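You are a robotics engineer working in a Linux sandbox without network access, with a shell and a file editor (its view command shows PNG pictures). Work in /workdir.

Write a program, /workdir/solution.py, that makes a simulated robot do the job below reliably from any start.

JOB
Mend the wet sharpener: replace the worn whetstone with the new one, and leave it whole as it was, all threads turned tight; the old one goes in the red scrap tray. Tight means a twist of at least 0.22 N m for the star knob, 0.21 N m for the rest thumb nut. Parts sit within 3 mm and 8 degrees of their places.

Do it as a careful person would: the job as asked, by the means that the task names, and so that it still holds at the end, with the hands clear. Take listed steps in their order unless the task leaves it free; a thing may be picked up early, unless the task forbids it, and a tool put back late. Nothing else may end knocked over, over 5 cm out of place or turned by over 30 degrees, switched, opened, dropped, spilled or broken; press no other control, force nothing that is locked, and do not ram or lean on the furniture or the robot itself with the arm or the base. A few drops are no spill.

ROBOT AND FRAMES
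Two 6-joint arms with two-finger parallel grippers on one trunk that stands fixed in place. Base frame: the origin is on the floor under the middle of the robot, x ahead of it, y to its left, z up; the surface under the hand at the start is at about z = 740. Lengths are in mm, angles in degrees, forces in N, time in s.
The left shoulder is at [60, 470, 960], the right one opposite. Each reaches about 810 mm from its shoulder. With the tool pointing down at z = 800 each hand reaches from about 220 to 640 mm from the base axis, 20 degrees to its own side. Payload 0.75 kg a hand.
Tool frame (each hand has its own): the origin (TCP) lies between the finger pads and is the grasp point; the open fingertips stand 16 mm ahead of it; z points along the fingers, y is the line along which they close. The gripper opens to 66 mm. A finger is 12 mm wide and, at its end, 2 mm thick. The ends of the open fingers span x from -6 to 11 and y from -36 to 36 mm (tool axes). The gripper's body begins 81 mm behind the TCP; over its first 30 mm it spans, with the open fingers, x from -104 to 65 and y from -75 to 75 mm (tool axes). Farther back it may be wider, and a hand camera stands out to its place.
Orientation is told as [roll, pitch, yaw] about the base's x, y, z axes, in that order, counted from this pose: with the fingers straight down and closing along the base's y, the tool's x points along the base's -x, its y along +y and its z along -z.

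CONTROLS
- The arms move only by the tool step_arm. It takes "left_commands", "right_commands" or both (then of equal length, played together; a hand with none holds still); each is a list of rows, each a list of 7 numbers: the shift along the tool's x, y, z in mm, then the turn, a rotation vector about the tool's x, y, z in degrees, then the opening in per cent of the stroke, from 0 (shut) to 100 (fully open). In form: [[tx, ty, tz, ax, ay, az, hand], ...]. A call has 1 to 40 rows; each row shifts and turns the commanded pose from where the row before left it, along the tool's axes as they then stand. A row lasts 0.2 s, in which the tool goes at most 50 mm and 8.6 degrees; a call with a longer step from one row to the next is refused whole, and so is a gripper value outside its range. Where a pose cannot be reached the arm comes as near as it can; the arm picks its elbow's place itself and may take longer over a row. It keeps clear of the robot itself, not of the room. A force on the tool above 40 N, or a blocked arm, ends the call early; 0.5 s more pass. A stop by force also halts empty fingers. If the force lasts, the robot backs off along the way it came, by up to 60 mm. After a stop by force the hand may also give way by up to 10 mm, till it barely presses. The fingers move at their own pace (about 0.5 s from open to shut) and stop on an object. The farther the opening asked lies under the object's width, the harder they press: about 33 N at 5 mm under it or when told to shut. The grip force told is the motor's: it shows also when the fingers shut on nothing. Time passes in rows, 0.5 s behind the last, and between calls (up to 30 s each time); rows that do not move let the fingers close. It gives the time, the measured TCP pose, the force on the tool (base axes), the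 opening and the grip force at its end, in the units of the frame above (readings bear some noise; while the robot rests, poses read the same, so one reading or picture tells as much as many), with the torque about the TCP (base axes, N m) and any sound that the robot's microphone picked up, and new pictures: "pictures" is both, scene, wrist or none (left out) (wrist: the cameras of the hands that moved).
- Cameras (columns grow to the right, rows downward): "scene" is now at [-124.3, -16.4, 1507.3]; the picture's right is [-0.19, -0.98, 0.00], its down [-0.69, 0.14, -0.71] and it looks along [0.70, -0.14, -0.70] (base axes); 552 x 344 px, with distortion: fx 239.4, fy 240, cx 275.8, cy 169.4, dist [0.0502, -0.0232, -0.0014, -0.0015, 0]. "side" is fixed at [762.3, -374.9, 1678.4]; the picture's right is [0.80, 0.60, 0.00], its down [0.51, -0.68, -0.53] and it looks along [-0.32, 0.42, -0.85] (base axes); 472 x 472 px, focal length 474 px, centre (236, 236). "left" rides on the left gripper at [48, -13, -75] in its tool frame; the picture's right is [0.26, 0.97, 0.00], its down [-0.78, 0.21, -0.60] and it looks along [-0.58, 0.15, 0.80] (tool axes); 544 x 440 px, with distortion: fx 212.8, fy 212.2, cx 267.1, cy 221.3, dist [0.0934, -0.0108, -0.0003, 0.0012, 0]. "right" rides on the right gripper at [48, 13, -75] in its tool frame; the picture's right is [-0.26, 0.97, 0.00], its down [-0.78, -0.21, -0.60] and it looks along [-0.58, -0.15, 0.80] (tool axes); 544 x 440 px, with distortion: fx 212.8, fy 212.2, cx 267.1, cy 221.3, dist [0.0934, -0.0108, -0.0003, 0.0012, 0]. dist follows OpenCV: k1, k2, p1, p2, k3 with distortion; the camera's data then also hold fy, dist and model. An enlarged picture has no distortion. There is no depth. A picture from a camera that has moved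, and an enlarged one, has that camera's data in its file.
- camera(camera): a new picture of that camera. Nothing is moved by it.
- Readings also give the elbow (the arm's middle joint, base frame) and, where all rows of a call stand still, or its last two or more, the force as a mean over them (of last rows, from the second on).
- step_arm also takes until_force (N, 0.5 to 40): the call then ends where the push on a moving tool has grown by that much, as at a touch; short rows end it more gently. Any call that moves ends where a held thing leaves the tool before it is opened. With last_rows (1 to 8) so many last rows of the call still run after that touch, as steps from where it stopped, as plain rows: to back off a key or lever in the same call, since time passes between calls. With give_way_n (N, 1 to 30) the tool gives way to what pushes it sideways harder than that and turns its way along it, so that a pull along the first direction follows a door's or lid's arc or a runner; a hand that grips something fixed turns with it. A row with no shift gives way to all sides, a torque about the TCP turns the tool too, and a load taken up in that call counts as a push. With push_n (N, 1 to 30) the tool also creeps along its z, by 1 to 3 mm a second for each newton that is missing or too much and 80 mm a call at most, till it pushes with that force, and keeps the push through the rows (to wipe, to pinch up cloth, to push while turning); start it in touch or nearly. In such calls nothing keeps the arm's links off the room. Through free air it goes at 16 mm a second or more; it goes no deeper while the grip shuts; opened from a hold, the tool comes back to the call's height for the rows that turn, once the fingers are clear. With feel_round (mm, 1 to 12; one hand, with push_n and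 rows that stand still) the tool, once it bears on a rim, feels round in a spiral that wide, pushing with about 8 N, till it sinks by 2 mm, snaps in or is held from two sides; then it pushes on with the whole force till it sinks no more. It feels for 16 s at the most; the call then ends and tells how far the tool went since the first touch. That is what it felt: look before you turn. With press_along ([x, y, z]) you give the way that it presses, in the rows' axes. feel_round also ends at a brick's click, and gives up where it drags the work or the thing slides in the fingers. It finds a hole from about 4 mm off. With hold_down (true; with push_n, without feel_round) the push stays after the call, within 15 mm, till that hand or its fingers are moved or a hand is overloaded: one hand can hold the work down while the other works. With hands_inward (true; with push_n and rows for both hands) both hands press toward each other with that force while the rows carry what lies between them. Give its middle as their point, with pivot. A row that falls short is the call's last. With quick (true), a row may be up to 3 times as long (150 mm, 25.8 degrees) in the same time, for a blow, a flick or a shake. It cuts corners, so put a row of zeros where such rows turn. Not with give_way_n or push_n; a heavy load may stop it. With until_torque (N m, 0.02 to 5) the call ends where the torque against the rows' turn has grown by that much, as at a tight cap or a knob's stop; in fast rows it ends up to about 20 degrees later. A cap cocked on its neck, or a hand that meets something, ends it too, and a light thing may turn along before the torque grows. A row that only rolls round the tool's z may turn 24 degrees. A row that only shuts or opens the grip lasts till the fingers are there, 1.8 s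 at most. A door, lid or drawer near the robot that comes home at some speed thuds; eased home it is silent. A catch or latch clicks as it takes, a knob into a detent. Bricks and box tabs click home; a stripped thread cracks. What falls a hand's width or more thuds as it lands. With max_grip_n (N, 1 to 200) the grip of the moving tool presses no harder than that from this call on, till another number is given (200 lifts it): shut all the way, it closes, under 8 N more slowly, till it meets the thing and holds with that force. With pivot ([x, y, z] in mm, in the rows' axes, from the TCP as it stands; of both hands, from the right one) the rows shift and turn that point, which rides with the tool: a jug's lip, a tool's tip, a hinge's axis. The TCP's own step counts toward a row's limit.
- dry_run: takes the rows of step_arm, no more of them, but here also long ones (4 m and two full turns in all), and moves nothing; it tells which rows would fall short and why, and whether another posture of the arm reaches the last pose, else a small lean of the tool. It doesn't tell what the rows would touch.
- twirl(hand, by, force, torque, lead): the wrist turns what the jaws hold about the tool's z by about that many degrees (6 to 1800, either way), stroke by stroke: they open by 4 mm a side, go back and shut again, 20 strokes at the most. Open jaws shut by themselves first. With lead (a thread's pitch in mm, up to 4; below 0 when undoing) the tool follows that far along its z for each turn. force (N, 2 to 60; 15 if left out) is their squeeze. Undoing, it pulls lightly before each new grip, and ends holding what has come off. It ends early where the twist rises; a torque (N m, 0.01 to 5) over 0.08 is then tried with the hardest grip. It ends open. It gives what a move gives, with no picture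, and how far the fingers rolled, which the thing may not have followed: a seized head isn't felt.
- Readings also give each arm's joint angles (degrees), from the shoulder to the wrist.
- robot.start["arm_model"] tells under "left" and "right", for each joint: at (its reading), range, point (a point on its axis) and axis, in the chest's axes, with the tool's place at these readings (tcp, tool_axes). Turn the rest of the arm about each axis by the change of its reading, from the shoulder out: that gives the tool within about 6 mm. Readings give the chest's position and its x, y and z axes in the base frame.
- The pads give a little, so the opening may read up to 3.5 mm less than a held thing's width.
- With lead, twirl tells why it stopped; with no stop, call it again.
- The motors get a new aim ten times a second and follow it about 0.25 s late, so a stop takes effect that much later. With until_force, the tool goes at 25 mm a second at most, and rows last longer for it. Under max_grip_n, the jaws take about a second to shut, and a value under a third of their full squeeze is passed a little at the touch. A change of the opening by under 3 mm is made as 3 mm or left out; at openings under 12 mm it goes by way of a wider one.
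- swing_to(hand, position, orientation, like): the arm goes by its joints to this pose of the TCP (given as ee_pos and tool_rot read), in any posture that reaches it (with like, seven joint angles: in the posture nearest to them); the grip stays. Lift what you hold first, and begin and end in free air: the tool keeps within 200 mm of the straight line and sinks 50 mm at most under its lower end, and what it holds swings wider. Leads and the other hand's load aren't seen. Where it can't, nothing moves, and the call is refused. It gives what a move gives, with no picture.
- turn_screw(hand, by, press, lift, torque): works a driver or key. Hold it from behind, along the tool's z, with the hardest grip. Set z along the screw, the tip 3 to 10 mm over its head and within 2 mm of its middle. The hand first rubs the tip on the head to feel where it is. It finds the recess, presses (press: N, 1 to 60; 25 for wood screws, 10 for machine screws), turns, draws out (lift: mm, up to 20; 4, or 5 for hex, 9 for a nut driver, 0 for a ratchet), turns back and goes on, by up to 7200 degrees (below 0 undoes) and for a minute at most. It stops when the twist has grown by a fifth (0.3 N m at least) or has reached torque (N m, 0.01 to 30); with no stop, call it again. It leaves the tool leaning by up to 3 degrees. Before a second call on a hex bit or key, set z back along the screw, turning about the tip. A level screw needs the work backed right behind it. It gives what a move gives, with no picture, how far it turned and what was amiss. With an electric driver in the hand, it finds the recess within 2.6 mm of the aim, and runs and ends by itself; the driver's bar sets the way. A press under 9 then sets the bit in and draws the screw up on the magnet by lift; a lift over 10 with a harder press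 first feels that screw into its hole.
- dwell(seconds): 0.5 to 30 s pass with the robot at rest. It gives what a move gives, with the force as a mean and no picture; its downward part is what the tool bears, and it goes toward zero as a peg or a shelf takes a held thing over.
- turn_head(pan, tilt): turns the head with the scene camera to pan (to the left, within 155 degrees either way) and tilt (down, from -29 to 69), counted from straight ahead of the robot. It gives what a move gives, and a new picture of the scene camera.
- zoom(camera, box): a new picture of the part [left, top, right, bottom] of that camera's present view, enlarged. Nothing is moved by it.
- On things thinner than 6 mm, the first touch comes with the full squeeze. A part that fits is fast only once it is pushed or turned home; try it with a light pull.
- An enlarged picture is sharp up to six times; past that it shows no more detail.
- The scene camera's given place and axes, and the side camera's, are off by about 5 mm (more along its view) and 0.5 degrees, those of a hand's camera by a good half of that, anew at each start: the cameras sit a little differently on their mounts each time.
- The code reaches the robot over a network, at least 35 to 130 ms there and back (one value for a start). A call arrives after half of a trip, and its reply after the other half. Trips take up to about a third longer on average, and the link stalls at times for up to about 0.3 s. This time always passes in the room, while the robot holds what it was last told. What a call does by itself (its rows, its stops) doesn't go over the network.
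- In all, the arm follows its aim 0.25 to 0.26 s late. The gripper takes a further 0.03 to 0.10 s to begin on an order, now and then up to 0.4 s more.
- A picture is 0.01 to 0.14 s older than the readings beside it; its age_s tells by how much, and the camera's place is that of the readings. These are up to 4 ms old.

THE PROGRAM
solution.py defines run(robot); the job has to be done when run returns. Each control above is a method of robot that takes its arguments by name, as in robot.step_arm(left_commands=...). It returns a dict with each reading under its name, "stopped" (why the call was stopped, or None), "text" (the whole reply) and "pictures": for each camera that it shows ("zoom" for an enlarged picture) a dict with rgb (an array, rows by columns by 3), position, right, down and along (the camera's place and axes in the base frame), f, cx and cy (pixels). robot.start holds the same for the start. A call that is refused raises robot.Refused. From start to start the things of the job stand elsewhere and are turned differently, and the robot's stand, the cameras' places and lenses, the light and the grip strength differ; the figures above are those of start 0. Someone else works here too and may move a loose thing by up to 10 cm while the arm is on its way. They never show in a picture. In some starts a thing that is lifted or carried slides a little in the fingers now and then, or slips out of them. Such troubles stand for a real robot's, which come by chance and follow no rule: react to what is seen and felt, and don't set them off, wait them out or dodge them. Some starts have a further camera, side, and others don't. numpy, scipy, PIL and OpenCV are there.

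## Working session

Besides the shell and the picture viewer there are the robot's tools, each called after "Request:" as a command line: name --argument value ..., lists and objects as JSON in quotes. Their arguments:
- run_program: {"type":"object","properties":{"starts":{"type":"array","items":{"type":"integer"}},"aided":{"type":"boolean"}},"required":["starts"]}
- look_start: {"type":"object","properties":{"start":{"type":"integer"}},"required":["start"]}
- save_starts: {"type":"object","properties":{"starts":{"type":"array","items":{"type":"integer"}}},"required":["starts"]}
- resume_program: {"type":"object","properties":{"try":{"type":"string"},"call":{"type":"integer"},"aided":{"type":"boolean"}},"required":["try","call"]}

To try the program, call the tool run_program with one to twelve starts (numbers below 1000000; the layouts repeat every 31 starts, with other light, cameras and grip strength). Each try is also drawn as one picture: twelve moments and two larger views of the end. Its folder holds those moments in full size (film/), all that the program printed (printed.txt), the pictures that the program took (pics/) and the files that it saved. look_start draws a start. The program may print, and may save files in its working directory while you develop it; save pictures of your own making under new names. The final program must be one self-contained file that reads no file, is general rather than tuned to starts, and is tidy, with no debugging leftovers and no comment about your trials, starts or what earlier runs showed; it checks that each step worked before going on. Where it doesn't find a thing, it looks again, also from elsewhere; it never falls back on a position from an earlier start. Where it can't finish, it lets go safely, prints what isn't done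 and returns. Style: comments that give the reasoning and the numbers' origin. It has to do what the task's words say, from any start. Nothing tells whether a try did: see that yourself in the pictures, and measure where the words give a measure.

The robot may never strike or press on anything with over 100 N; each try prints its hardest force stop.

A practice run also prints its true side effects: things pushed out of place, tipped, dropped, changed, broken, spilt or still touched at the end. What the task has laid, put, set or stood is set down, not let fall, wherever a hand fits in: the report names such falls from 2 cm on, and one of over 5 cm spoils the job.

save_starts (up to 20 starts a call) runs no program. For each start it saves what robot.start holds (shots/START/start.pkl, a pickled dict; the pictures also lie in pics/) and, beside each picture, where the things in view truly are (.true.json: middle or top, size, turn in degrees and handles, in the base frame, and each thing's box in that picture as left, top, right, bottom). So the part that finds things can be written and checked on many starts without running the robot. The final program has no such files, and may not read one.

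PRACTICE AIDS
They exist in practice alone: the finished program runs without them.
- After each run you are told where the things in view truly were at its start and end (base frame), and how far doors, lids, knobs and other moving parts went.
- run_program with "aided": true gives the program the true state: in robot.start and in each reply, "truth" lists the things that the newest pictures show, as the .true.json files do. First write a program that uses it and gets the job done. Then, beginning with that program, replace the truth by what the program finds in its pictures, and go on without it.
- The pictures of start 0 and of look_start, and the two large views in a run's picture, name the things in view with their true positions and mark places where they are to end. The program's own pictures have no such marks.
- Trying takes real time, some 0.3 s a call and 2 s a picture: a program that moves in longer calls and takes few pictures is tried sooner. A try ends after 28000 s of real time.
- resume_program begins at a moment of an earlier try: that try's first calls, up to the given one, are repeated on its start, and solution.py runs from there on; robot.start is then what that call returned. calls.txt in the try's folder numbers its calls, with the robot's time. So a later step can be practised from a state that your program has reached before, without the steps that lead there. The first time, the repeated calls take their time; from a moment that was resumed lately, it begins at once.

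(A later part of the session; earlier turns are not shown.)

```bash
cd /workdir && cat src/1_*.py src/2_*.py src/3_*.py
```

```text
"""Replace the worn whetstone of the wet sharpener with the new one.

The sharpener comes apart from the top: drip feeder, two thumb nuts, tool rest, star knob and
flange are laid on its board, the worn stone goes into the tray, and the new stone and the other
parts go back in reverse order, as the leaflet shows.

The fits leave one or two millimetres, and the arms' readings are off by far more than that. So
all places come from the cameras: outline models of the sharpener and its parts are matched to the
edges in the pictures. The match of the sharpener calibrates the hand that took the picture; the
match of a part tells where it lies, or how it sits between the fingers.

Lengths are in mm, angles in degrees, forces in N and torques in N m. A pose is a 4 x 4 matrix,
and is given in the sharpener's frame unless said otherwise: the origin lies on the board's top
under the spindle, x points to the drip feeder, y to the left and z up.
"""
from collections import namedtuple
from functools import lru_cache
from itertools import islice, product

import cv2
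import numpy as np
from scipy.linalg import block_diag
from scipy.spatial import ConvexHull


class Trouble(Exception):
    """A step went wrong in a way that a fresh attempt may put right."""


class GiveUp(Exception):
    """The job cannot be carried on."""


# ------------------------------------------------------------------------------------- geometry

EX, EY, EZ = np.eye(3)
ORIGIN = np.zeros(3)
DOWN = np.diag([-1.0, 1.0, -1.0])       # the tool's axes at roll, pitch and yaw zero


def length(v):
    return np.linalg.norm(v, axis=-1)


def unit(v):
    v = np.asarray(v, float)
    return v / np.maximum(length(v), 1e-9)[..., None]


def turn(vector):
    """The rotation matrix of a rotation vector."""
    return cv2.Rodrigues(np.radians(np.asarray(vector, float)))[0]


def turn_vector(R):
    """The rotation vector of a rotation matrix."""
    skew = np.array([R[2, 1] - R[1, 2], R[0, 2] - R[2, 0], R[1, 0] - R[0, 1]]) / 2
    return unit(skew) * np.degrees(np.arctan2(length(skew), (np.trace(R) - 1) / 2))


def frame(R=np.eye(3), place=ORIGIN):
    T = np.eye(4)
    T[:3, :3], T[:3, 3] = R, place
    return T


def at(x=0, y=0, z=0, yaw=0):
    """The pose of an upright thing."""
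    return frame(turn(yaw * EZ), (x, y, z))


def down(place, yaw=0, pitch=0):
    """The pose of a tool that points down; pitch leans the hand to its camera's side."""
    return frame(turn(yaw * EZ) @ turn(-pitch * EY) @ DOWN, place)


def up(T, by, way=EZ):
    return frame(place=by * way) @ T


def inverse(T):
    return frame(T[:3, :3].T, -T[:3, :3].T @ T[:3, 3])


def apply(T, points):
    return np.asarray(points, float) @ T[:3, :3].T + T[:3, 3]


def shifted(T, change, pivot):
    """T, shifted by change[:3] and turned about the pivot by change[3:]."""
    R = turn(change[3:])
    return frame(R, pivot + change[:3] - R @ pivot) @ T


def offset(T, reference, point=ORIGIN):
    """The shift (of a point that rides with the pose) and the turn from the reference to T."""
    return np.r_[apply(T, point) - apply(reference, point),
                 turn_vector(T[:3, :3] @ reference[:3, :3].T)]


def apart(T, reference, shift, angle):
    """Whether the poses differ by more than that shift or that angle."""
    return (length(offset(T, reference).reshape(2, 3)) > (shift, angle)).any()


def heading(v):
    return np.degrees(np.arctan2(v[1], v[0]))


def upright(T):
    return at(*T[:3, 3], heading(T[:, 0]))


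def tilt(T):
    return np.degrees(np.arccos(min(1.0, abs(T[2, 2]))))


def toppled(T):
    return T[2, 2] < 0.75       # by more than about 40 degrees


def first(items):
    return items[0]


def spaced(low, high, step):
    """Even steps, none longer than step, from low to high."""
    return np.linspace(low, high, int(np.ceil(abs(high - low) / step)) + 1)


def eased(count):
    """Shares of a way, slow at both ends, with no step longer than one in count."""
    return (1 - np.cos(np.linspace(0, np.pi, int(count * np.pi / 2) + 2)[1:])) / 2


def lattice(*axes):
    return np.stack(np.meshgrid(*axes, indexing="ij"), -1).reshape(-1, len(axes))


def variances(*spreads):
    return np.diag(np.square(np.hstack(spreads).astype(float)))


def kalman(state, covariance, slope, residual, noise):
    """A state and its covariance after a measurement that differs by residual."""
    gain = covariance @ slope.T @ np.linalg.inv(slope @ covariance @ slope.T + noise)
    return state + gain @ residual, covariance - gain @ slope @ covariance
# --------------------------------------------------------------------------------------- shapes
# A shape tells which of its edges face an eye, which lines of sight it blocks and which ground it
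# covers. Edges are rows of 12 numbers: a point, the edge's direction, the outward direction and
# a tone, which is how the shape's colour differs from its background's (a direction in Lab).
# Going by colour differences rather than colours makes the match indifferent to light and cast.

ANY = (0, 0, 0)
DARK, BRIGHT = (-1, 0, 0), (1, 0, 0)
GREEN, BLUE, RED = (0, -1, 0), (0, 0, -1), (0, 0.9, 0.45)
ORANGE, BRASS = (0.1, 0.7, 0.7), (0.3, 0, 0.95)
BLACK_ON_GREEN = (-0.7, 0.7, 0)


def edge_rows(points, along, outward, tone, keep=slice(None)):
    columns = [np.broadcast_to(c, points.shape) for c in (points, along, outward, tone)]
    return np.hstack(columns)[keep]


def straight_edge(a, b, outward, tone, step):
    count = max(4, int(length(b - a) / step))
    shares = (np.arange(count) + 0.5) / count
    return edge_rows(a + shares[:, None] * (b - a), unit(b - a), outward, tone)


def compass(radius, step):
    """Angles round a circle, about step apart on it, and the outward direction at each."""
    count = max(15, int(2 * np.pi * radius / step))
    angles = (np.arange(count) + 0.5) * 2 * np.pi / count
    return angles, np.stack([np.cos(angles), np.sin(angles), np.zeros(count)], 1)


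def slab_span(eye, sights, low, high):
    """The shares of the lines of sight at which they enter and leave the range low to high."""
    sights = np.where(np.abs(sights) < 1e-9, 1e-9, sights)
    a, b = (low - eye) / sights, (high - eye) / sights
    return np.minimum(a, b), np.maximum(a, b)


def tube_span(eye, sights, radius):
    """As slab_span, for an endless tube round the z axis."""
    square = length(sights[:, :2]) ** 2 + 1e-12
    middle = -(sights[:, :2] @ eye[:2]) / square
    room = middle ** 2 - (eye[:2] @ eye[:2] - radius ** 2) / square
    half = np.sqrt(np.maximum(room, 0))
    return np.where(room > 0, middle - half, 9.0), np.where(room > 0, middle + half, -9.0)


class Round:
    """A cylinder or ring round z. show names the edges that are sharp enough to match: the rims
    top, base, bore and floor (the bore's lower end), and far, foot and side, which are the top,
    the base and the wall only where they are on the outline."""

    def __init__(self, radius, z, place=(0, 0), bore=0, tone=ANY, show=""):
        self.radius, self.bore, self.tone, self.show = radius, bore, tone, show.split()
        self.bottom, self.top = z
        self.axis = np.array([*place, 0.0])
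        self.middle = self.axis + self.top * EZ

    def edges(self, eye, step):
        eye = eye - self.axis
        for name in self.show:
            if name == "side":
                yield from self.sides(eye, step)
                continue
            radius, sign = (self.bore, -1) if name in ("bore", "floor") else (self.radius, 1)
            _, out = compass(radius, step)
            yield self.rim(eye, name, radius * out, sign * out)

    def rim(self, eye, name, ring, normals):
        """A rim is on the outline where either its wall or its face is turned to the eye."""
        z, face = (self.bottom, -EZ) if name in ("base", "foot", "floor") else (self.top, EZ)
        points = ring + z * EZ
        outlined = ((normals * (eye - points)).sum(1) > 0) != ((eye - points) @ face > 0)
        return edge_rows(self.axis + points, np.cross(EZ, normals), normals + face,
                         np.outer(outlined, self.tone), outlined | (name not in ("far", "foot")))

    def sides(self, eye, step):
        distance = length(eye[:2])
        if distance > 1.3 * self.radius:
            for sign in (-1, 1):
                angle = np.arctan2(eye[1], eye[0]) + sign * np.arccos(self.radius / distance)
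                out = np.array([np.cos(angle), np.sin(angle), 0])
                foot = self.axis + self.radius * out
                yield straight_edge(foot + (self.bottom + 0.5) * EZ, foot + (self.top - 0.5) * EZ,
                                    out, self.tone, step)

    def hides(self, eye, sights, grow):
        eye = eye - self.axis
        a, b = slab_span(eye[2], sights[:, 2], self.bottom - grow, self.top + grow)
        c, d = tube_span(eye, sights, self.radius + grow)
        enter, leave = np.maximum(np.maximum(a, c), 0), np.minimum(np.minimum(b, d), 1)
        if not self.bore:
            return enter < leave
        c, d = tube_span(eye, sights, self.bore - grow)
        return (enter < leave) & ((enter < c) | (d < leave))

    def covers(self, points):
        distance = np.hypot(points[:, 0] - self.axis[0], points[:, 1] - self.axis[1])
        return (distance <= self.radius) & (distance >= self.bore)


class Star(Round):
    """A prism whose radius swells five times round by the height of its lobes."""

    def __init__(self, radius, lobe, z, tone):
        super().__init__(radius, z, tone=tone)
        self.lobe = lobe

    def edges(self, eye, step):
        angles, out = compass(self.radius, step)
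        radius = (self.radius + self.lobe * np.cos(5 * angles))[:, None]
        swell = (-5 * self.lobe * np.sin(5 * angles))[:, None]
        ring, normals = radius * out, unit(radius * out - swell * np.cross(EZ, out))
        for name in ("far", "foot"):
            yield self.rim(eye, name, ring, normals)
        facing = (normals * (eye - ring)).sum(1)
        for k in np.flatnonzero(facing * np.roll(facing, 1) < 0):       # where the wall turns away
            k -= abs(facing[k - 1]) < abs(facing[k])
            yield straight_edge(ring[k] + self.bottom * EZ, ring[k] + self.top * EZ, normals[k],
                                self.tone, step)

    def hides(self, eye, sights, grow):
        # The shape's own edges (grow < 0) can only be hidden by its core.
        core = Round(self.radius + np.sign(grow) * self.lobe, (self.bottom, self.top))
        return core.hides(eye, sights, grow)


class Spot:
    """A flat round patch that differs in tone from what surrounds it."""

    def __init__(self, radius, z, tone, place=(0, 0)):
        self.radius, self.tone, self.middle = radius, tone, np.array([*place, z])
        self.bottom = self.top = z

    def edges(self, eye, step):
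        _, out = compass(self.radius, step)
        yield edge_rows(self.middle + self.radius * out, np.cross(EZ, out), out, self.tone)

    def hides(self, eye, sights, grow):
        return np.zeros(len(sights), bool)

    def covers(self, points):
        return np.zeros(len(points), bool)


class Block:
    """A box with edges rounded by soft; with a wall, it is open at the top. show names the edges to
    match: top, side and foot on the outline, and with crease also between two faces in view."""

    def __init__(self, x, y, z, soft=0, wall=np.inf, tone=ANY, show=""):
        self.low, self.high = np.array([x, y, z], float).T
        self.soft, self.wall, self.tone, self.show = soft, wall, tone, show.split()
        self.middle, (self.bottom, self.top) = (self.low + self.high) / 2, z

    def edges(self, eye, step):
        half = (self.high - self.low) / 2 - self.soft
        for axis in range(3):
            along, across, over = np.roll(np.eye(3), -axis, 0)
            for u, v in ((a * across, b * over) for a in (-1, 1) for b in (-1, 1)):
                if ("foot", "side", "top")[int((u + v)[2]) + 1] in self.show:
                    middle, run = self.middle + (u + v) * half, along * half
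                    for normal, outward, tone in self.rims(eye - middle, u, v):
                        rim = middle + self.soft * normal
                        yield straight_edge(rim - run, rim + run, outward, tone, step)

    def rims(self, eye, u, v):
        """How the rounded edge between the faces that look along u and v shows to the eye."""
        a, b = eye @ u, eye @ v
        if min(a, b) > self.soft:
            if "crease" in self.show:
                yield unit(u + v), u, ANY
            return
        graze = np.arccos(min(1.0, self.soft / max(np.hypot(a, b), 1e-9)))
        for angle in (np.arctan2(b, a) - graze, np.arctan2(b, a) + graze):
            if np.cos(angle) > 0 and np.sin(angle) > 0:
                normal = np.cos(angle) * u + np.sin(angle) * v
                yield normal, normal, self.tone

    def hides(self, eye, sights, grow):
        inset = 0.42 * self.soft - grow         # 1 - 1 / sqrt(3): inside the rounded corners
        enter, leave = slab_span(eye, sights, self.low + inset, self.high - inset)
        enter, leave = np.maximum(enter.max(1), 0), leave.min(1)
        # An open box hides only what lies beyond it.
        return (enter < np.minimum(leave, 1)) & (np.isinf(self.wall) | (leave < 1))

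    def covers(self, points):
        depth = np.minimum(points[:, :2] - self.low[:2], self.high[:2] - points[:, :2]).min(1)
        return (depth >= 0) & (depth <= self.wall)


class Hull:
    """A dark convex body, with some lines on it to match."""

    def __init__(self, corners, lines=()):
        self.middle, self.lines = np.mean(corners, 0), lines
        self.planes = ConvexHull(corners).equations

    def edges(self, eye, step):
        for a, b in self.lines:
            normal = unit(np.cross(b - a, eye - a))
            yield straight_edge(a, b, normal * np.sign(normal @ (a - self.middle)), DARK, step)

    def hides(self, eye, sights, grow):
        height = self.planes[:, :3] @ eye + self.planes[:, 3] - grow
        slope = sights @ self.planes[:, :3].T
        crossing = -height / np.where(np.abs(slope) < 1e-9, 1e-9, slope)
        return np.where(slope < 0, crossing, 0).max(1) < np.where(slope >= 0, crossing, 1).min(1)


class Body:
    """Shapes that move as one."""

    def __init__(self, shapes, pose=np.eye(4)):
        self.shapes, self.pose = shapes, pose

    def moved(self, move):
        return Body(self.shapes, move @ self.pose)


class Relief:
    """A map of how high things stand on and round the board. The hands always come straight
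    from above, so a hand that clears this map also has a free way there and back."""

    CELL = 2.0
    X, Y = spaced(-300, 400, CELL), spaced(-640, 640, CELL)

    def __init__(self, bodies, margin):
        """Everything counts as wider by the margin."""
        maps = [self.chart(tuple(b.shapes), *b.pose[:3, 3], heading(b.pose[:, 0])) for b in bodies]
        size = 2 * int(round(margin / self.CELL)) + 1
        disc = cv2.getStructuringElement(cv2.MORPH_ELLIPSE, (size, size))
        self.heights = cv2.dilate(np.max(maps, 0), disc)

    @staticmethod
    @lru_cache(32)
    def chart(shapes, x, y, z, yaw):
        local = apply(inverse(at(x, y, 0, yaw)), lattice(Relief.X, Relief.Y, [0]))
        tops = [np.where(shape.covers(local), shape.top + z, TABLE) for shape in shapes]
        return np.float32(np.max(tops, 0)).reshape(len(Relief.X), len(Relief.Y))

    def under(self, points):
        cells = np.rint((points[:, :2] - (self.X[0], self.Y[0])) / self.CELL).astype(int)
        return self.heights[tuple(np.clip(cells, 0, np.subtract(self.heights.shape, 1)).T)]

    def clearance(self, points):
        return (points[:, 2] - self.under(points)).min()
# --------------------------------------------------------------------------------------- vision

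# move: the rigid correction of the bodies; share, count: the edge points that found an edge in
# the picture; covariance: of the correction.
Match = namedtuple("Match", "move share count covariance")


class View:
    """A picture with its camera. told is the camera's pose in the base frame as the robot gives
    it; pose is the best knowledge of it."""

    def __init__(self, picture):
        # The power lifts the shadows, in which the hand's own work mostly lies.
        rgb = (np.ascontiguousarray(picture["rgb"], np.float32) / 255) ** 0.7
        self.lab = cv2.cvtColor(cv2.GaussianBlur(rgb, (0, 0), 0.7), cv2.COLOR_RGB2Lab)
        self.size = np.array(rgb.shape[1::-1])
        self.focal = np.array([picture["f"], picture.get("fy", picture["f"])])
        self.centre = np.array([picture["cx"], picture["cy"]]) - 0.5    # counts from pixel middles
        self.distortion = picture.get("dist", np.zeros(5))
        u, _, v = np.linalg.svd(np.transpose([picture[k] for k in ("right", "down", "along")]))
        self.pose = self.told = frame(u @ v, picture["position"])

    @property
    def eye(self):
        return self.pose[:3, 3]

    def pixel_size(self, point):
        return length(point - self.eye) / self.focal[0]

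    def project(self, points):
        local = (points - self.eye) @ self.pose[:3, :3]
        depth = np.maximum(local[..., 2], 1e-3)
        x, y = local[..., 0] / depth, local[..., 1] / depth
        square = np.minimum(x * x + y * y, 4.0)     # the lens polynomial folds back farther out
        k1, k2, p1, p2, k3 = self.distortion
        radial = 1 + square * (k1 + square * (k2 + square * k3))
        u = x * radial + 2 * p1 * x * y + p2 * (square + 2 * x * x)
        v = y * radial + 2 * p2 * x * y + p1 * (square + 2 * y * y)
        return np.stack([u, v], -1) * self.focal + self.centre

    def shows(self, points):
        pixels = self.project(points)
        ahead = unit(points - self.eye) @ self.pose[:3, 2] > 0.45
        return ahead & ((pixels > 3) & (pixels < self.size - 4)).all(-1)

    def coloured(self, points, colour):
        """For each row of points, the share that shows the colour."""
        lab = sample(self.lab, self.project(points))
        return ((colour.low < lab) & (lab < colour.high)).all(-1).mean(-1)

    def gradients(self, blur):
        """The colour step across and down the picture, scaled to the height of a sharp edge."""
        lab = cv2.GaussianBlur(self.lab, (0, 0), blur)
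        return [cv2.Sobel(lab, -1, *order) / 8 * 2.5 * blur for order in ((1, 0), (0, 1))]


def hidden(eye, points, bodies, grow, short):
    """Which points lie behind the bodies, were these larger by grow. The last stretch (short) of
    each line of sight is left out, so that a thing doesn't hide what it merely touches."""
    sights = points - eye - short * unit(points - eye)
    result = np.zeros(len(points), bool)
    for body in bodies:
        local_eye, local_sights = apply(inverse(body.pose), eye), sights @ body.pose[:3, :3]
        for shape in body.shapes:
            result |= shape.hides(local_eye, local_sights, grow)
    return result


class Outline:
    """Points on the edges that the bodies show to a camera, some pixels (spacing) apart, each
    with its tone and with the outward normal of its edge in the picture. With others given, it
    holds only the points that are in the picture and not behind those."""

    def __init__(self, view, bodies, others=None, spacing=4.0):
        rows = [np.zeros((0, 12))]
        for body in bodies:
            eye, R = apply(inverse(body.pose), view.eye), body.pose[:3, :3]
            for shape in body.shapes:
                step = spacing * view.pixel_size(apply(body.pose, shape.middle))
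                rows += [np.hstack([apply(body.pose, e[:, :3]), e[:, 3:6] @ R.T, e[:, 6:9] @ R.T,
                                    e[:, 9:]]) for e in shape.edges(eye, step)]
        rows = np.vstack(rows)
        if others is not None:
            rows = rows[view.shows(rows[:, :3])]
            rows = rows[~hidden(view.eye, rows[:, :3], others, 0.7, 5)]
        rows = rows[~hidden(view.eye, rows[:, :3], bodies, -0.25, 0.3)]
        self.points, along, outward, self.tones = np.split(rows, 4, axis=1)
        self.pixels = view.project(self.points)
        self.tangents = unit(view.project(self.points + 0.1 * along) - self.pixels)
        normals = self.tangents[:, ::-1] * (1, -1)
        outward = view.project(self.points + 0.1 * outward) - self.pixels
        self.normals = normals * np.where((outward * normals).sum(1) < 0, -1, 1)[:, None]

    def contrast(self, steps):
        """How well the colour steps from outside to inside agree with the points' tones."""
        toned = np.maximum((steps * self.tones).sum(-1), 0)
        return np.where(self.tones.any(1), toned, length(steps))

    def nearby_edges(self, view, reach):
        """The four strongest edges within reach (pixels) of each point: their distance along the
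        normal, and a weight that is a half for a step of 6 in Lab. Steps under 2.5 are grain."""
        distances = np.arange(-reach - 2, reach + 2.1, 0.5)
        line = self.pixels + distances[:, None, None] * self.normals
        colours = np.mean([sample(view.lab, line + aside * self.tangents)
                           for aside in (-1.2, 0, 1.2)], 0)
        profile = self.contrast(colours[:-4] - colours[4:]).T
        before, middle, after = profile[:, :-2], profile[:, 1:-1], profile[:, 2:]
        height = np.where((middle > before) & (middle >= after) & (middle > 2.5), middle, 0)
        bend = np.minimum(before - 2 * middle + after, -1e-6)
        peak = np.where(height > 0, distances[3:-3] + 0.25 * (before - after) / bend, 0)
        best = np.argsort(-height, 1)[:, :4]
        peak, height = np.take_along_axis(peak, best, 1), np.take_along_axis(height, best, 1)
        return peak, height / (height + 6)

    def sway(self, view, pivot):
        """How far each point moves along its normal per mm of shift and per degree of turn."""
        shifts = np.transpose([((view.project(self.points + 0.01 * axis) - self.pixels)
                                * self.normals).sum(1) / 0.01 for axis in np.eye(3)])
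        return np.hstack([shifts, np.radians(np.cross(self.points - pivot, shifts))])

    def scores(self, view, gradients, placings):
        """For each placing of all the points: how well the picture's edges run through them."""
        right, below = (sample(g, view.project(placings), cv2.BORDER_CONSTANT) for g in gradients)
        across = -right * self.normals[:, :1] - below * self.normals[:, 1:]
        along = length(right * self.tangents[:, :1] + below * self.tangents[:, 1:])
        # An edge of any tone is met by chance more often, so it counts half.
        strength = self.contrast(across) * np.where(self.tones.any(1), 1, 0.5)
        strength = np.maximum(strength - along, 0)
        # Edges that run alike say the same, so each direction counts as much as any other.
        weights = 1 / (np.abs(self.normals @ self.normals.T) ** 16).sum(1)
        return strength / (strength + 8) @ weights / weights.sum()


def sample(image, pixels, border=cv2.BORDER_REPLICATE):
    pixels = np.clip(pixels, -9, 9999).astype(np.float32)
    return cv2.remap(image, pixels[..., 0], pixels[..., 1], cv2.INTER_LINEAR, borderMode=border)


def match(view, bodies, others, pivot, covariance, reaches, move=np.eye(4)):
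    """Move the bodies, as far as the covariance (of shift and turn about the pivot) makes likely,
    so that their outline lies on the picture's edges. Each point pulls toward the edges near it,
    ever more narrowly, so that shadows and strange edges lose their hold."""
    # Blur and glints make a thing look larger or smaller by half a pixel or so. This is a seventh
    # unknown, so that it isn't taken for distance.
    prior = np.linalg.inv(block_diag(covariance, 0.5 ** 2))
    for reach in reaches:
        outline = Outline(view, [body.moved(move) for body in bodies], others)
        if len(outline.points) < 8:
            return Match(np.eye(4), 0, 0, covariance)
        distances, weights = outline.nearby_edges(view, reach)
        sway = np.column_stack([outline.sway(view, apply(move, pivot)), np.ones(len(weights))])
        change, pull_home = np.zeros(7), -prior[:, :6] @ offset(move, np.eye(4), pivot)
        for width in np.geomspace(reach / 2, 0.7, 7):
            near = weights * np.exp(-0.5 * ((distances - (sway @ change)[:, None]) / width) ** 2)
            # 0.15 stands for "none of these edges"; neighbours err alike, so four count as one.
            near /= (near.sum(1, keepdims=True) + 0.15) * 4 * width ** 2
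            information = sway.T * near.sum(1) @ sway + prior
            change = np.linalg.solve(information, sway.T @ (near * distances).sum(1) + pull_home)
        move = shifted(move, change[:6], apply(move, pivot))
    found = ((np.abs(distances - (sway @ change)[:, None]) < 1.2) & (weights > 0)).any(1)
    return Match(move, found.mean(), found.sum(), np.linalg.inv(information)[:6, :6])


def best_moves(view, bodies, others, moves, blur):
    """Of the given rigid moves, the eight that lay the bodies' outline best on the picture, best
    first. Moves that lay it within 7 pixels of a better one lead to the same match."""
    outline = Outline(view, bodies, others, spacing=6)
    if len(moves) == 1 or not len(outline.points):
        return [np.eye(4)]
    moves, best = np.array(moves), []
    placings = outline.points @ moves[:, :3, :3].transpose(0, 2, 1) + moves[:, None, :3, 3]
    scores, pixels = outline.scores(view, view.gradients(blur), placings), view.project(placings)
    while len(best) < 8 and scores.max() >= 0:
        best.append(moves[scores.argmax()])
        scores[length(pixels - pixels[scores.argmax()]).max(1) < 7] = -1
    return best


def fit(view, body, others, moves, covariance, reaches=(6, 3)):
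    """The body's pose and its match, starting from the best of the given moves. A later start
    has to end better than an earlier one by more points than chance would give it."""
    found = None
    for start in best_moves(view, [body], others, moves, 1.5):
        trial = match(view, [body], others, body.pose[:3, 3], covariance, reaches, start)
        if found is None or trial.count > found.count + 3:
            found = trial
    return found.move @ body.pose, found


def aim_camera(view, bodies, others, span, covariance):
    """Correct the view's pose by bodies whose places are known. The camera may be turned by up
    to span degrees from where it is believed to point."""
    if span:
        sweep = spaced(-span, span, span / 7)
        turns = lattice(sweep, sweep, sweep[3:-3:2]) @ view.pose[:3, :3].T
        moves = [shifted(np.eye(4), np.r_[ORIGIN, vector], view.eye) for vector in turns]
        view.pose = inverse(best_moves(view, bodies, others, moves, 2.2)[0]) @ view.pose
    found = match(view, bodies, others, view.eye, covariance, (8, 4, 3) if span else (6, 3))
    view.pose = inverse(found.move) @ view.pose
    return found


def likely_poses(view, shapes, centre, span, turns, sift=lambda turned, places: places):
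    """The best few poses for the shapes within span (in x and y) of the centre, best first. They
    lie as in one of the turns; sift tells at which of the places, and how high, they could."""
    pixel, gradients, found = view.pixel_size(centre), view.gradients(1.4), []
    # The outline changes with the line of sight, so the area is split in tiles of 60 pixels.
    tiles = np.ceil(np.multiply(span, (2, 2)) / (60 * pixel))
    half = span / tiles
    shifts = lattice(*(spaced(-h, h, 2.5 * pixel) for h in half), [0])
    for tile in lattice(*((2 * np.arange(n) + 1 - n) * h for n, h in zip(tiles, half)), [0]):
        here = []
        for turned in turns if view.shows(centre + tile + shifts).any() else ():
            places = sift(turned, centre + tile + shifts)
            if not len(places):
                continue
            middle = np.median(places, 0)
            outline = Outline(view, [Body(shapes, at(*middle) @ turned)], spacing=5)
            scores = outline.scores(view, gradients, outline.points + (places - middle)[:, None])
            here.append((-scores.max(), at(*places[scores.argmax()]) @ turned))
        found += sorted(here, key=first)[:3]        # so that one busy spot doesn't crowd out all
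    return [pose for _, pose in sorted(found, key=first)[:15]]
```

```bash
cd /workdir && cat src/4_*.py src/5_*.py
```

```text
# ---------------------------------------------------------------------------------------- model
# The sizes are those of the sharpener, its parts and the gripper, as measured in pictures.

TABLE = -12                             # the board is 12 thick
BOARD_HEIGHT = 740 - TABLE              # over the floor; the table's height is given as 740
DECK = 75                               # the top of the green housing
MIDDLE = np.array([30.0, 0, DECK])      # of the housing; edges to match crowd round it
POSTS = ((-47, 95), (-47, -95))

SHARPENER = Body([
    Block((-120, 180), (-390, 390), (TABLE, 0), tone=DARK, show="top"),                 # board
    Block((-100, 150), (-120, 120), (4, DECK), soft=8, tone=GREEN, show="top side"),    # housing
    Round(80, (DECK, 91), bore=75.5, tone=BLACK_ON_GREEN, show="far side foot"),        # trough
    Block((83, 145), (-31, 31), (DECK, 114.6), show="top side crease"),         # feeder's socket
    Round(22.5, (DECK, 91.4)),                                      # boss that centres the stone
    *(Round(11, (DECK, 113), post, tone=DARK, show="side") for post in POSTS),
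    *(Round(4, (113, 136), post) for post in POSTS),                            # threaded studs
    *(Spot(2.75, 137, BRIGHT, post) for post in POSTS)])
SPINDLE_TOP = 134
SPINDLE = Body([Round(5, (91, SPINDLE_TOP - 1)), Spot(3, SPINDLE_TOP, BRIGHT)])
# The leaflet leans back behind the board; these steps enclose it.
LEAFLET = Body([Block((205 + 20 * k, 400), (-260, 260), (TABLE, 50 + 48 * k)) for k in range(5)])

TIPS = 16.2                             # how far the fingertips stand ahead of the TCP
PADS = np.array([2, 0, TIPS - 5])       # the middle of the pads' last 10 mm


def finger_pair(gap, corners):
    """Both fingers' corners in the tool's frame, from one finger's with y counted from its pad."""
    return [(np.array(corners) + (0, gap / 2, 0)) * (1, sign, 1) for sign in (-1, 1)]


def finger_ends(gap):
    """The fingers' last 47 mm, with the three edges of each that the hand's camera sees sharply."""
    corners = [(7.9, -0.2, 15.2), (-1.5, -0.2, 15.2), (-18, 4.3, -31.7), (7.9, 2.85, 15.2),
               (13.7, 14.7, -12.9), (-1.5, 2.85, 15.2), (21.3, 4.3, -31.7), (17.6, 22.6, -31.7),
               (-18, 22.6, -31.7)]
    return Body([Hull(c, (c[0:2], c[1:3], c[3:5])) for c in finger_pair(gap, corners)])


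# Sections through a finger, from its tip to the gripper's body: z, and the ranges of x and y.
FINGER = ((TIPS, (-2, 8), (0, 3)), (-32, (-19, 22), (4.7, 23)), (-50, (-25, 27), (6.5, 28)),
          (-81, (-25, 27), (9.5, 32)))
FINGER_SECTIONS = np.array([lattice(np.linspace(*x, 6), y, [z]) for z, x, y in FINGER])
# The gripper's body as the robot's description gives it, then the camera's mount and the wrist.
GRIPPER = np.vstack([lattice(spaced(-104, 65, 13), spaced(-75, 75, 13), [-81]),
                     lattice((-104, 70), spaced(-75, 75, 13), (-96, -111, -130, -150)),
                     lattice((-55, 0, 55), (-55, 0, 55), (-180, -210, -240))])


def fingers(gap):
    return Body([Hull(c) for c in finger_pair(gap, FINGER_SECTIONS.reshape(-1, 3))])


def hand_points(gap):
    """Points all over the hand, in the tool's frame."""
    edges = np.linspace(FINGER_SECTIONS[:-1], FINGER_SECTIONS[1:], 7).reshape(-1, 3)
    return np.vstack([GRIPPER, *finger_pair(gap, edges)])


def grips(tips, pitches, yaws=(0,), asides=(0,)):
    """Tool poses in a part's frame, with the fingertips that high over the part's base and the
    gap's middle that far aside from its axis. Pitch gives a hand more reach."""
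    return [at(yaw=yaw) @ down((0, aside, tips + 5), 0, pitch) @ frame(place=-PADS)
            for yaw in yaws for pitch in pitches for aside in asides]


def grips_all_round(tips, flipped_tips, yaws=(0,)):
    """Grips for a part that may lie any way up. The gripper's body clears the board while the hand
    leans by up to 50 degrees to its camera's side, or 40 to the other: a quarter turn in all."""
    return grips(tips, range(-90, 91, 10), yaws) + grips(flipped_tips, range(100, 261, 10), yaws)


ON_ITS_SIDE, UPSIDE_DOWN = -90 * EY, 180 * EY

# A range in Lab, wide enough for shade and the cameras' casts, and the least share of a part that
# shows it. Brass mirrors much of what is round it.
Colour = namedtuple("Colour", "low high share")
BLACKISH = Colour((0, -8, -12), (56, 8, 10), 0.8)
GREY_OR_BLUE = Colour((12, -10, -60), (101, 14, 14), 0.4)
YELLOWISH = Colour((10, -16, 14), (101, 14, 90), 0.25)
REDDISH = Colour((20, 7, 8), (101, 70, 60), 0.35)


class Part(Body):
    """A loose thing; its frame lies in the middle of its base.

    period: the turn after which it looks the same, 0 if it is round
    seat: its pose on the whole sharpener
    entry: how far over the seat its base is clear of the spindle, studs or socket
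    width, opening: the gap of the fingers when they hold it, and when they come down round it
    stand: where it is best laid aside, on the left; mirrored for the right hand
    tight: the twist that the job asks for its thread
    falls: the turns by which it may come to lie leaning or toppled after a fall
    spare: its grips for when it has toppled, or lies where it is cramped
    """

    way = EZ        # the direction from which the fingers come

    def __init__(self, name, shapes, colour, period=0, seat=None, entry=0, grips=(), width=0,
                 opening=0, weight=0, stand=None, tight=None, falls=(), spare=()):
        super().__init__(shapes, seat)
        self.name, self.colour, self.period = name, colour, period
        self.seat, self.entry = seat, entry
        self.grips, self.spare, self.width, self.room = grips, spare, width, opening - width
        self.weight, self.stand, self.tight = weight, stand, tight
        self.spins = [at(yaw=yaw) for yaw in range(0, 360, period or 15)]
        self.height = max(shape.top for shape in shapes)
        self.middle = self.height / 2 * EZ
        ground = lattice(*2 * [spaced(-111, 111, 2)], [0])
        self.points = np.vstack([ground[shape.covers(ground)] + z * EZ
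                                 for shape in shapes for z in (shape.bottom, shape.top)])
        self.radius = length(self.points[:, :2]).max()
        inner = np.vstack([ground[shape.covers(ground)] + (shape.bottom + shape.top) / 2 * EZ
                           for shape in shapes])
        self.core = inner[np.random.default_rng(0).choice(len(inner), 30, replace=False)]
        self.lies = [self.lying(turn(fall)) for fall in (ORIGIN, *falls)]
        self.untouched, self.threaded = seat is not None, tight is not None
        self.fallen = self.cramped = False

    @property
    def opening(self):
        return self.width + self.room / (2 if self.cramped else 1)

    @property
    def overturned(self):
        """Whether it has to be turned up before it can be taken as usual."""
        return toppled(self.lie_at(self.pose)[0])

    def alike(self, pose):
        """The poses in which the part looks as in this one, all at no price."""
        return [(0, pose @ spin) for spin in self.spins]

    def lying(self, R):
        """The pose in which the part, so turned, lies on level ground round the origin."""
        return frame(R, (*-(R @ self.middle)[:2], -(self.points @ R[2]).min()))

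    def lie_at(self, pose):
        """The way of lying, and the spin about the part's axis, that come nearest to the pose."""
        return max(product(self.lies, self.spins),
                   key=lambda pair: pose[2, :3] @ np.dot(*pair)[2, :3])

    def levelled(self, pose):
        """The pose, turned exactly into the nearest way of lying."""
        lie = np.dot(*self.lie_at(pose))
        return upright(pose @ inverse(lie)) @ lie

    def next_lie(self, lie):
        """A quarter turn nearer to upright."""
        return self.lying(turn(ON_ITS_SIDE)) if lie[2, 2] < -0.5 else np.eye(4)

    def enclosed(self):
        """The part if it stands; else a drum round it, since a relief knows only upright things."""
        if self.pose[2, 2] > 0.99:
            return self
        middle = apply(self.pose, self.middle) * (1, 1, 0)
        points = apply(self.pose, self.points) - middle
        return Body([Round(length(points[:, :2]).max(), (0, points[:, 2].max()))], at(*middle))

    def lowest(self, pose):
        return pose[2, 3] + (self.points @ pose[2, :3]).min()

    def sunk(self, pose, relief):
        """How far the part would reach into the ground in that pose."""
        return max(0, relief.under(apply(pose, self.points)).min() - self.lowest(pose))

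    def sits(self, place):
        """Whether the part is at a place that bears it: if it is seen lower, the match errs."""
        miss = offset(self.pose, place)
        return (length(np.maximum(miss[:3], (-np.inf, -np.inf, 0))) < 2.8 and tilt(self.pose) < 4
                and not toppled(self.pose) and (self.period < 360 or abs(miss[5]) < 6))

    def guided(self, pose):
        """How far the part has to rise from that pose to be clear of its spindle or socket."""
        if self.seat is None or length((pose - self.seat)[:2, 3]) > 15:
            return 0
        return max(0, self.entry + self.seat[2, 3] - self.lowest(pose))


def make_feeder():
    shapes = [Block((-25, 25), (-25, 25), (0, 64.2), soft=4, show="top side"),
              Round(16.5, (64.2, 72.3), tone=BLUE, show="far side foot"),
              Block((-62, -22), (-2.8, 2.8), (22, 27.6), soft=2.7, tone=BLUE, show="top foot"),
              Block((-69, -60), (-3, 3), (12, 26))]
    # The fingertips stay above the spout, so the feeder can be taken by either pair of faces.
    faces = (0, 90, 180, 270)
    return Part("drip feeder", shapes, GREY_OR_BLUE, 360, at(114, 0, 103), entry=11.6,
                grips=grips(39, range(-40, 41, 8), faces), width=48.9, opening=64, weight=1.6,
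                stand=(-102, 362), falls=[90 * axis for axis in (EX, -EX, EY)],
                spare=grips(39, range(-90, 91, 10), faces))


def make_nut(side, post, stand):
    shapes = [Round(13.6, (5.3, 16), tone=BRASS, show="far side foot"),
              Round(13, (15, 16), bore=4.2, show="bore"),       # anything may show through the bore
              Round(7, (0, 5.3), bore=4.8, show="base floor side")]
    return Part(side + " thumb nut", shapes, YELLOWISH, 0, at(*post, 121), entry=16,
                grips=grips(5, spaced(-12, 12, 6)), width=27.5, opening=44, weight=0.5,
                stand=stand, tight=0.21, falls=[ON_ITS_SIDE, UPSIDE_DOWN],
                spare=grips_all_round(5.5, 0.5))


def make_rest():
    shapes = [Block((-12.7, 12.7), (-109.6, 109.6), (0, 8), tone=BRIGHT, show="top foot"),
              Block((-3, 3), (-60, 60), (8, 19.5), show="top crease"),
              *(Spot(4.7, 8, DARK, (0, y)) for _, y in POSTS)]
    # Held a little off its middle, the rib's near end shows in the hand's camera.
    ribs, spare = ([grip @ at(x=9) for grip in grips(tips, pitches, (90, 270))]
                   for tips, pitches in ((9.5, (0,)), (10.5, range(-30, 31, 10))))
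    return Part("tool rest", shapes, GREY_OR_BLUE, 360, at(-47, 0, 113), entry=24,
                grips=ribs, spare=spare, width=5.4, opening=20, weight=1.6, stand=(-48, 275),
                falls=[sign * fall for sign in (1, -1) for fall in (10 * EX, 22 * EX, 40 * EY)])


def make_knob():
    shapes = [Star(16.3, 1.87, (9.75, 21), ANY), Round(9, (0, 9.75), show="base side")]
    # One pad lies on a lobe, the other across the hollow opposite. On its hub and two lobes it
    # leans by 45 degrees, and against other things by any angle.
    return Part("star knob", shapes, BLACKISH, 72, at(0, 0, 119, -18), entry=15,
                grips=grips(6, spaced(-12, 12, 6), (90, 270)), width=32.4, opening=52, weight=0.3,
                stand=(78, 95), tight=0.22, spare=grips_all_round(6.5, 5.5, range(0, 72, 18)),
                falls=[-angle * EY for angle in (22, 45, 90, 135, 180)])


def make_flange():
    shapes = [Round(28.8, (0, 4), tone=BRIGHT, show="far foot"),
              Round(12.7, (4, 14), bore=6.05, show="top bore")]
    return Part("stone flange", shapes, GREY_OR_BLUE, 0, at(0, 0, 105), entry=29,
                grips=grips(5.5, spaced(-14, 14, 7)), width=25.1, opening=42, weight=0.7,
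                stand=(-96, 184), falls=[18 * EY], spare=grips(6.5, range(-40, 41, 10)))


class Stone(Part):
    """A stone is wider than the gripper and is taken by its wall. The hand leans so that the inner
    finger passes beside the spindle; at more than 32 degrees the stone would droop."""

    overturned = False      # leaning the other way, the hand takes it however steeply it stands

    def __init__(self, name, shapes, colour):
        usual, spare = (grips(9.5, pitches, asides=(-45, 45))
                        for pitches in ((24, 32), (-32, -24, 16, 24, 32, 40)))
        super().__init__(name, shapes, colour, 0, at(0, 0, 85), entry=6.4, grips=usual, spare=spare,
                         width=39.5, opening=47, weight=4.5, stand=(-45, 200),
                         falls=[angle * EY for angle in range(12, 76, 7)])

    @property
    def way(self):
        """The inner finger has to find the bore, however the stone leans."""
        return self.pose[:3, 2]


def make_worn_stone():
    grooves = map(Spot, (35.4, 38.5, 42, 47.9, 53, 56.9), 6 * [20], 3 * (BRIGHT, DARK))
    shapes = [Round(64.7, (0, 20), bore=25, show="top"), *grooves]
    return Stone("worn stone", shapes, GREY_OR_BLUE)


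def make_new_stone():
    shapes = [Round(64.7, (0, 20), bore=25, tone=ORANGE, show="top side foot bore floor")]
    stone = Stone("new stone", shapes, REDDISH)
    stone.pose, stone.untouched = None, False
    return stone


BATTENS = Round(78, (0, 12))            # encloses the two on which the new stone waits
TRAY_FLOOR = 4


def make_tray():
    shapes = [Block((-93, 93), (-93, 93), (0, TRAY_FLOOR)),
              Block((-93, 93), (-93, 93), (0, 22), 3.7, 6, RED, "top")]
    return Part("scrap tray", shapes, REDDISH, 90)
# ----------------------------------------------------------------------------------------- arms

class Linkage:
    """An arm's geometry in the base frame; the sizes are those of robot.start["arm_model"].
    With all six joints at zero the arm stands straight up."""

    LINKS = np.array([ORIGIN, (59.55, 0, 300), 300 * EZ, ORIGIN, ORIGIN, 199.74 * EZ])
    UPPER_ARM, FOREARM, HAND = length(LINKS[[1, 2, 5]])
    CRANK = np.degrees(np.arctan2(LINKS[1, 0], LINKS[1, 2]))
    # The joints' ranges, less the postures round a straight wrist, in which it cannot steer.
    LOW, HIGH = np.array([(-175, -104, 2, -140, 14, -175), (175, 70, 178, 140, 126, 175)])

    def __init__(self, sign, chest):
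        self.sign, self.shoulder = sign, np.add(chest, (60, 470 * sign, 0))
        self.axes = np.array([-sign * EZ, EY, EY, -sign * EZ, EY, -sign * EZ])
        # Here, ahead of its shoulder, the hand neither hides the board nor hinders the other.
        self.idle = self.joints(down(self.shoulder + (200, 70 * sign, 80)))

    def frames(self, q):
        T = frame(place=self.shoulder)
        for angle, axis, link in zip(q, self.axes, self.LINKS):
            yield T
            R = turn(angle * axis)
            T = T @ frame(R, R @ link)
        yield T

    def pose(self, q):
        return list(self.frames(q))[-1]

    def slope(self, q, point=ORIGIN):
        """The shift of a point of the tool, and its turn, per degree of each joint."""
        *joints, tool = self.frames(q)
        axes = np.array([T[:3, :3] @ axis for T, axis in zip(joints, self.axes)])
        arms = apply(tool, point) - np.array(joints)[:, :3, 3]
        return np.hstack([np.radians(np.cross(axes, arms)), axes]).T

    def levers(self, q, point=ORIGIN):
        """The lever (m) with which a weight at that point bears on each joint."""
        return -np.degrees(self.slope(q, point)[2]) / 1000

    def wrist(self, tool):
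        """The wrist's middle as seen from the shoulder."""
        return tool[:3, 3] - self.HAND * tool[:3, 2] - self.shoulder

    def joints(self, tool):
        """The joint angles for a pose, with the elbow up."""
        wrist, a, b = self.wrist(tool), self.UPPER_ARM, self.FOREARM
        bend = np.arccos(np.clip((wrist @ wrist - a * a - b * b) / (2 * a * b), -1, 1))
        lift = (np.arctan2(wrist[2], length(wrist[:2]))
                + np.arctan2(b * np.sin(bend), a + b * np.cos(bend)))
        shoulder, elbow = 90 - np.degrees(lift) - self.CRANK, np.degrees(bend) + self.CRANK
        R = (turn(heading(wrist) * EZ) @ turn((shoulder + elbow) * EY)).T @ tool[:3, :3]
        swing, forearm, roll = (-self.sign * heading(v)
                                for v in (wrist, R[:, 2], (-R[2, 0], R[2, 1])))
        flexion = np.degrees(np.arccos(np.clip(R[2, 2], -1, 1)))
        return np.array([swing, shoulder, elbow, forearm, flexion, roll])


class Drive:
    """Moves an arm's joints to given angles.

    A soft joint with friction stays put while its command lies within some play of it, and is
    dragged along beyond that. So a command runs ahead of its joint by the play, and above it by
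    the droop under the arm's weight and the load. What this leaves over is learnt as it goes.
    """

    # In degrees, and degrees per m of lever; from how the readings follow small steps.
    PLAY = np.array([0.28, 0.16, 0.28, 0.16, 0.13, 0.27])
    PLAY_PER_LEVER = np.array([0, 1.1, 0.46, 0, 0, 0])
    DROOP_PER_LEVER = np.array([0, 2.7, 0.48, 5.2, 3.6, 0])
    STIFFNESS = np.array([3, 3, 2.8, 1, 1.5, 0.5])      # N m per degree
    JITTER = 0.5        # each new command lands about this far (mm) from where it is sent
    STROKE = 66

    def __init__(self, robot, side):
        self.robot, self.side = robot, side
        self.arm = Linkage(1 if side == "left" else -1, robot.start["chest position"])
        self.opening, self.weight, self.load_point = self.STROKE, 0, ORIGIN
        self.bias, self.extra_play = np.zeros(6), np.zeros(6)
        self.read(robot.start)
        self.restart()

    def read(self, reply):
        self.reply, self.gap = reply, reply[self.side + "_finger_gap"]
        roll, pitch, yaw = reply[self.side + "_tool_rot"]
        tool = frame(turn(yaw * EZ) @ turn(pitch * EY) @ turn(roll * EX) @ DOWN,
                     reply[self.side + "_ee_pos"])
        # Joints and pose are both rounded to 0.1; each is the sharper in other directions.
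        q = np.delete(reply[self.side + "_joint angles"], 2)
        self.q, _ = kalman(q, np.eye(6), self.arm.slope(q), offset(tool, self.arm.pose(q)),
                           variances(3 * [2], 3 * [1]))
        self.twist = tool[:3, 2] @ reply[self.side + "_ft_torque"]

    def restart(self):
        """At the start and after a stop the command is not told; it must be about the one that
        keeps the arm where it is. Its error is a rigid move about where it stands now."""
        self.command = self.aim(self.q, 0)
        self.anchor = self.command[:3, 3]
        self.doubt = variances(3 * [3], 3 * [0.4], 6 * [0.12], 6 * [0.07])

    def play(self, q):
        return self.PLAY + self.PLAY_PER_LEVER * np.abs(self.arm.levers(q)) + self.extra_play

    def aim(self, q, way):
        """The command that leaves the joints at q when they come this way (1, -1, or 0: idle)."""
        droop = (self.DROOP_PER_LEVER * self.arm.levers(q)
                 + self.weight * self.arm.levers(q, self.load_point) / self.STIFFNESS)
        return self.arm.pose(q - droop - self.bias + way * self.play(q))

    def row(self, shift=ORIGIN, spin=ORIGIN):
        self.command = self.command @ frame(turn(spin), shift)
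        return [*map(float, shift), *map(float, spin), 100 * self.opening / self.STROKE]

    def rows_to(self, aim):
        """Rows to that command, within a row's limits of 50 mm and 8.6 degrees."""
        count = int((length(offset(aim, self.command).reshape(2, 3)) / (49, 8.5)).max()) + 1
        for left in range(count, 0, -1):
            step = inverse(self.command) @ aim
            yield self.row(step[:3, 3] / left, turn_vector(step[:3, :3]) / left)

    def run(self, rows, **options):
        """Play the rows. Returns why the robot stopped early, if it did."""
        for k in range(0, len(rows), 40):
            self.read(self.robot.step_arm(**{self.side + "_commands": rows[k:k + 40]}, **options))
            if self.reply["stopped"] or "out of reach" in self.reply["text"]:
                self.restart()
                return self.reply["stopped"] or "out of reach"

    def follow(self, path, free=True, **options):
        """Go through the joint angles of the path, about a row each. Only a move through free
        air tells anything about the arm itself."""
        start, q, way, rows = self.q, self.q, np.zeros(6), []
        for goal in path:
            moving = np.abs(goal - q) > 0.04        # less is lost in the readings' rounding
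            q, way = np.where(moving, goal, q), np.where(moving, np.sign(goal - q), way)
            rows += self.rows_to(self.aim(q, way))
        stopped = self.run(rows, **options)
        if stopped:
            raise Trouble(stopped)
        if free:
            self.learn(q, way, np.abs(q - start))

    def learn(self, expected, way, distance):
        """Share the joints' miss out among the command's error, their bias and their play."""
        miss, slipped = self.q - expected, (way == 0) & (np.abs(self.q - expected) > 0.12)
        way = np.where(slipped, np.sign(miss), way)
        miss += slipped * way * self.play(expected)
        rigid = np.eye(6)
        rigid[:3, 3:] = np.radians(np.cross(np.eye(3), self.command[:3, 3] - self.anchor)).T
        gearing = np.linalg.pinv(self.arm.slope(expected), 1e-4)
        slope = np.hstack([gearing @ rigid, np.eye(6), -np.diag(way)])
        # The straighter the arm, the farther its joints turn for the command's jitter.
        scatter = np.hypot(0.1, self.JITTER * length(gearing[:, :3]))
        # The bias wanders with the posture, and a miss far beyond the usual means it has jumped.
        jump = np.maximum(np.abs(miss) - 3 * scatter, 0)
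        self.doubt += variances(np.zeros(6), 0.02 + 0.004 * np.minimum(distance, 25) + jump / 2,
                                6 * [0.01])
        noise = variances(np.where(way == 0, 99, scatter))
        change, self.doubt = kalman(np.zeros(18), self.doubt, slope, miss, noise)
        self.command = shifted(self.command, change[:6], self.anchor)
        # Larger misses than these come from touching something, not from the joints.
        self.bias = np.clip(self.bias + change[6:12], -1.5, 1.5)
        self.extra_play = np.clip(self.extra_play + change[12:], -0.12, 0.4)

    def relax(self, **options):
        """Put the commands in the middle of the play, where the joints hold best."""
        self.follow([self.q], free=False, **options)

    def picture(self):
        self.relax(pictures="wrist")
        return self.reply["pictures"][self.side]

    def bear(self, weight, point=ORIGIN):
        self.weight, self.load_point = weight, point
        self.relax()

    def set_jaws(self, opening):
        self.opening = opening
        self.run([self.row()])

    def roll(self, angle, step=24, **options):
        """Turn the last joint alone, clockwise as seen from behind the tool."""
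        count = int(np.ceil(abs(angle) / step))
        return self.run([self.row(spin=angle / count * EZ) for _ in range(count)], **options)
```

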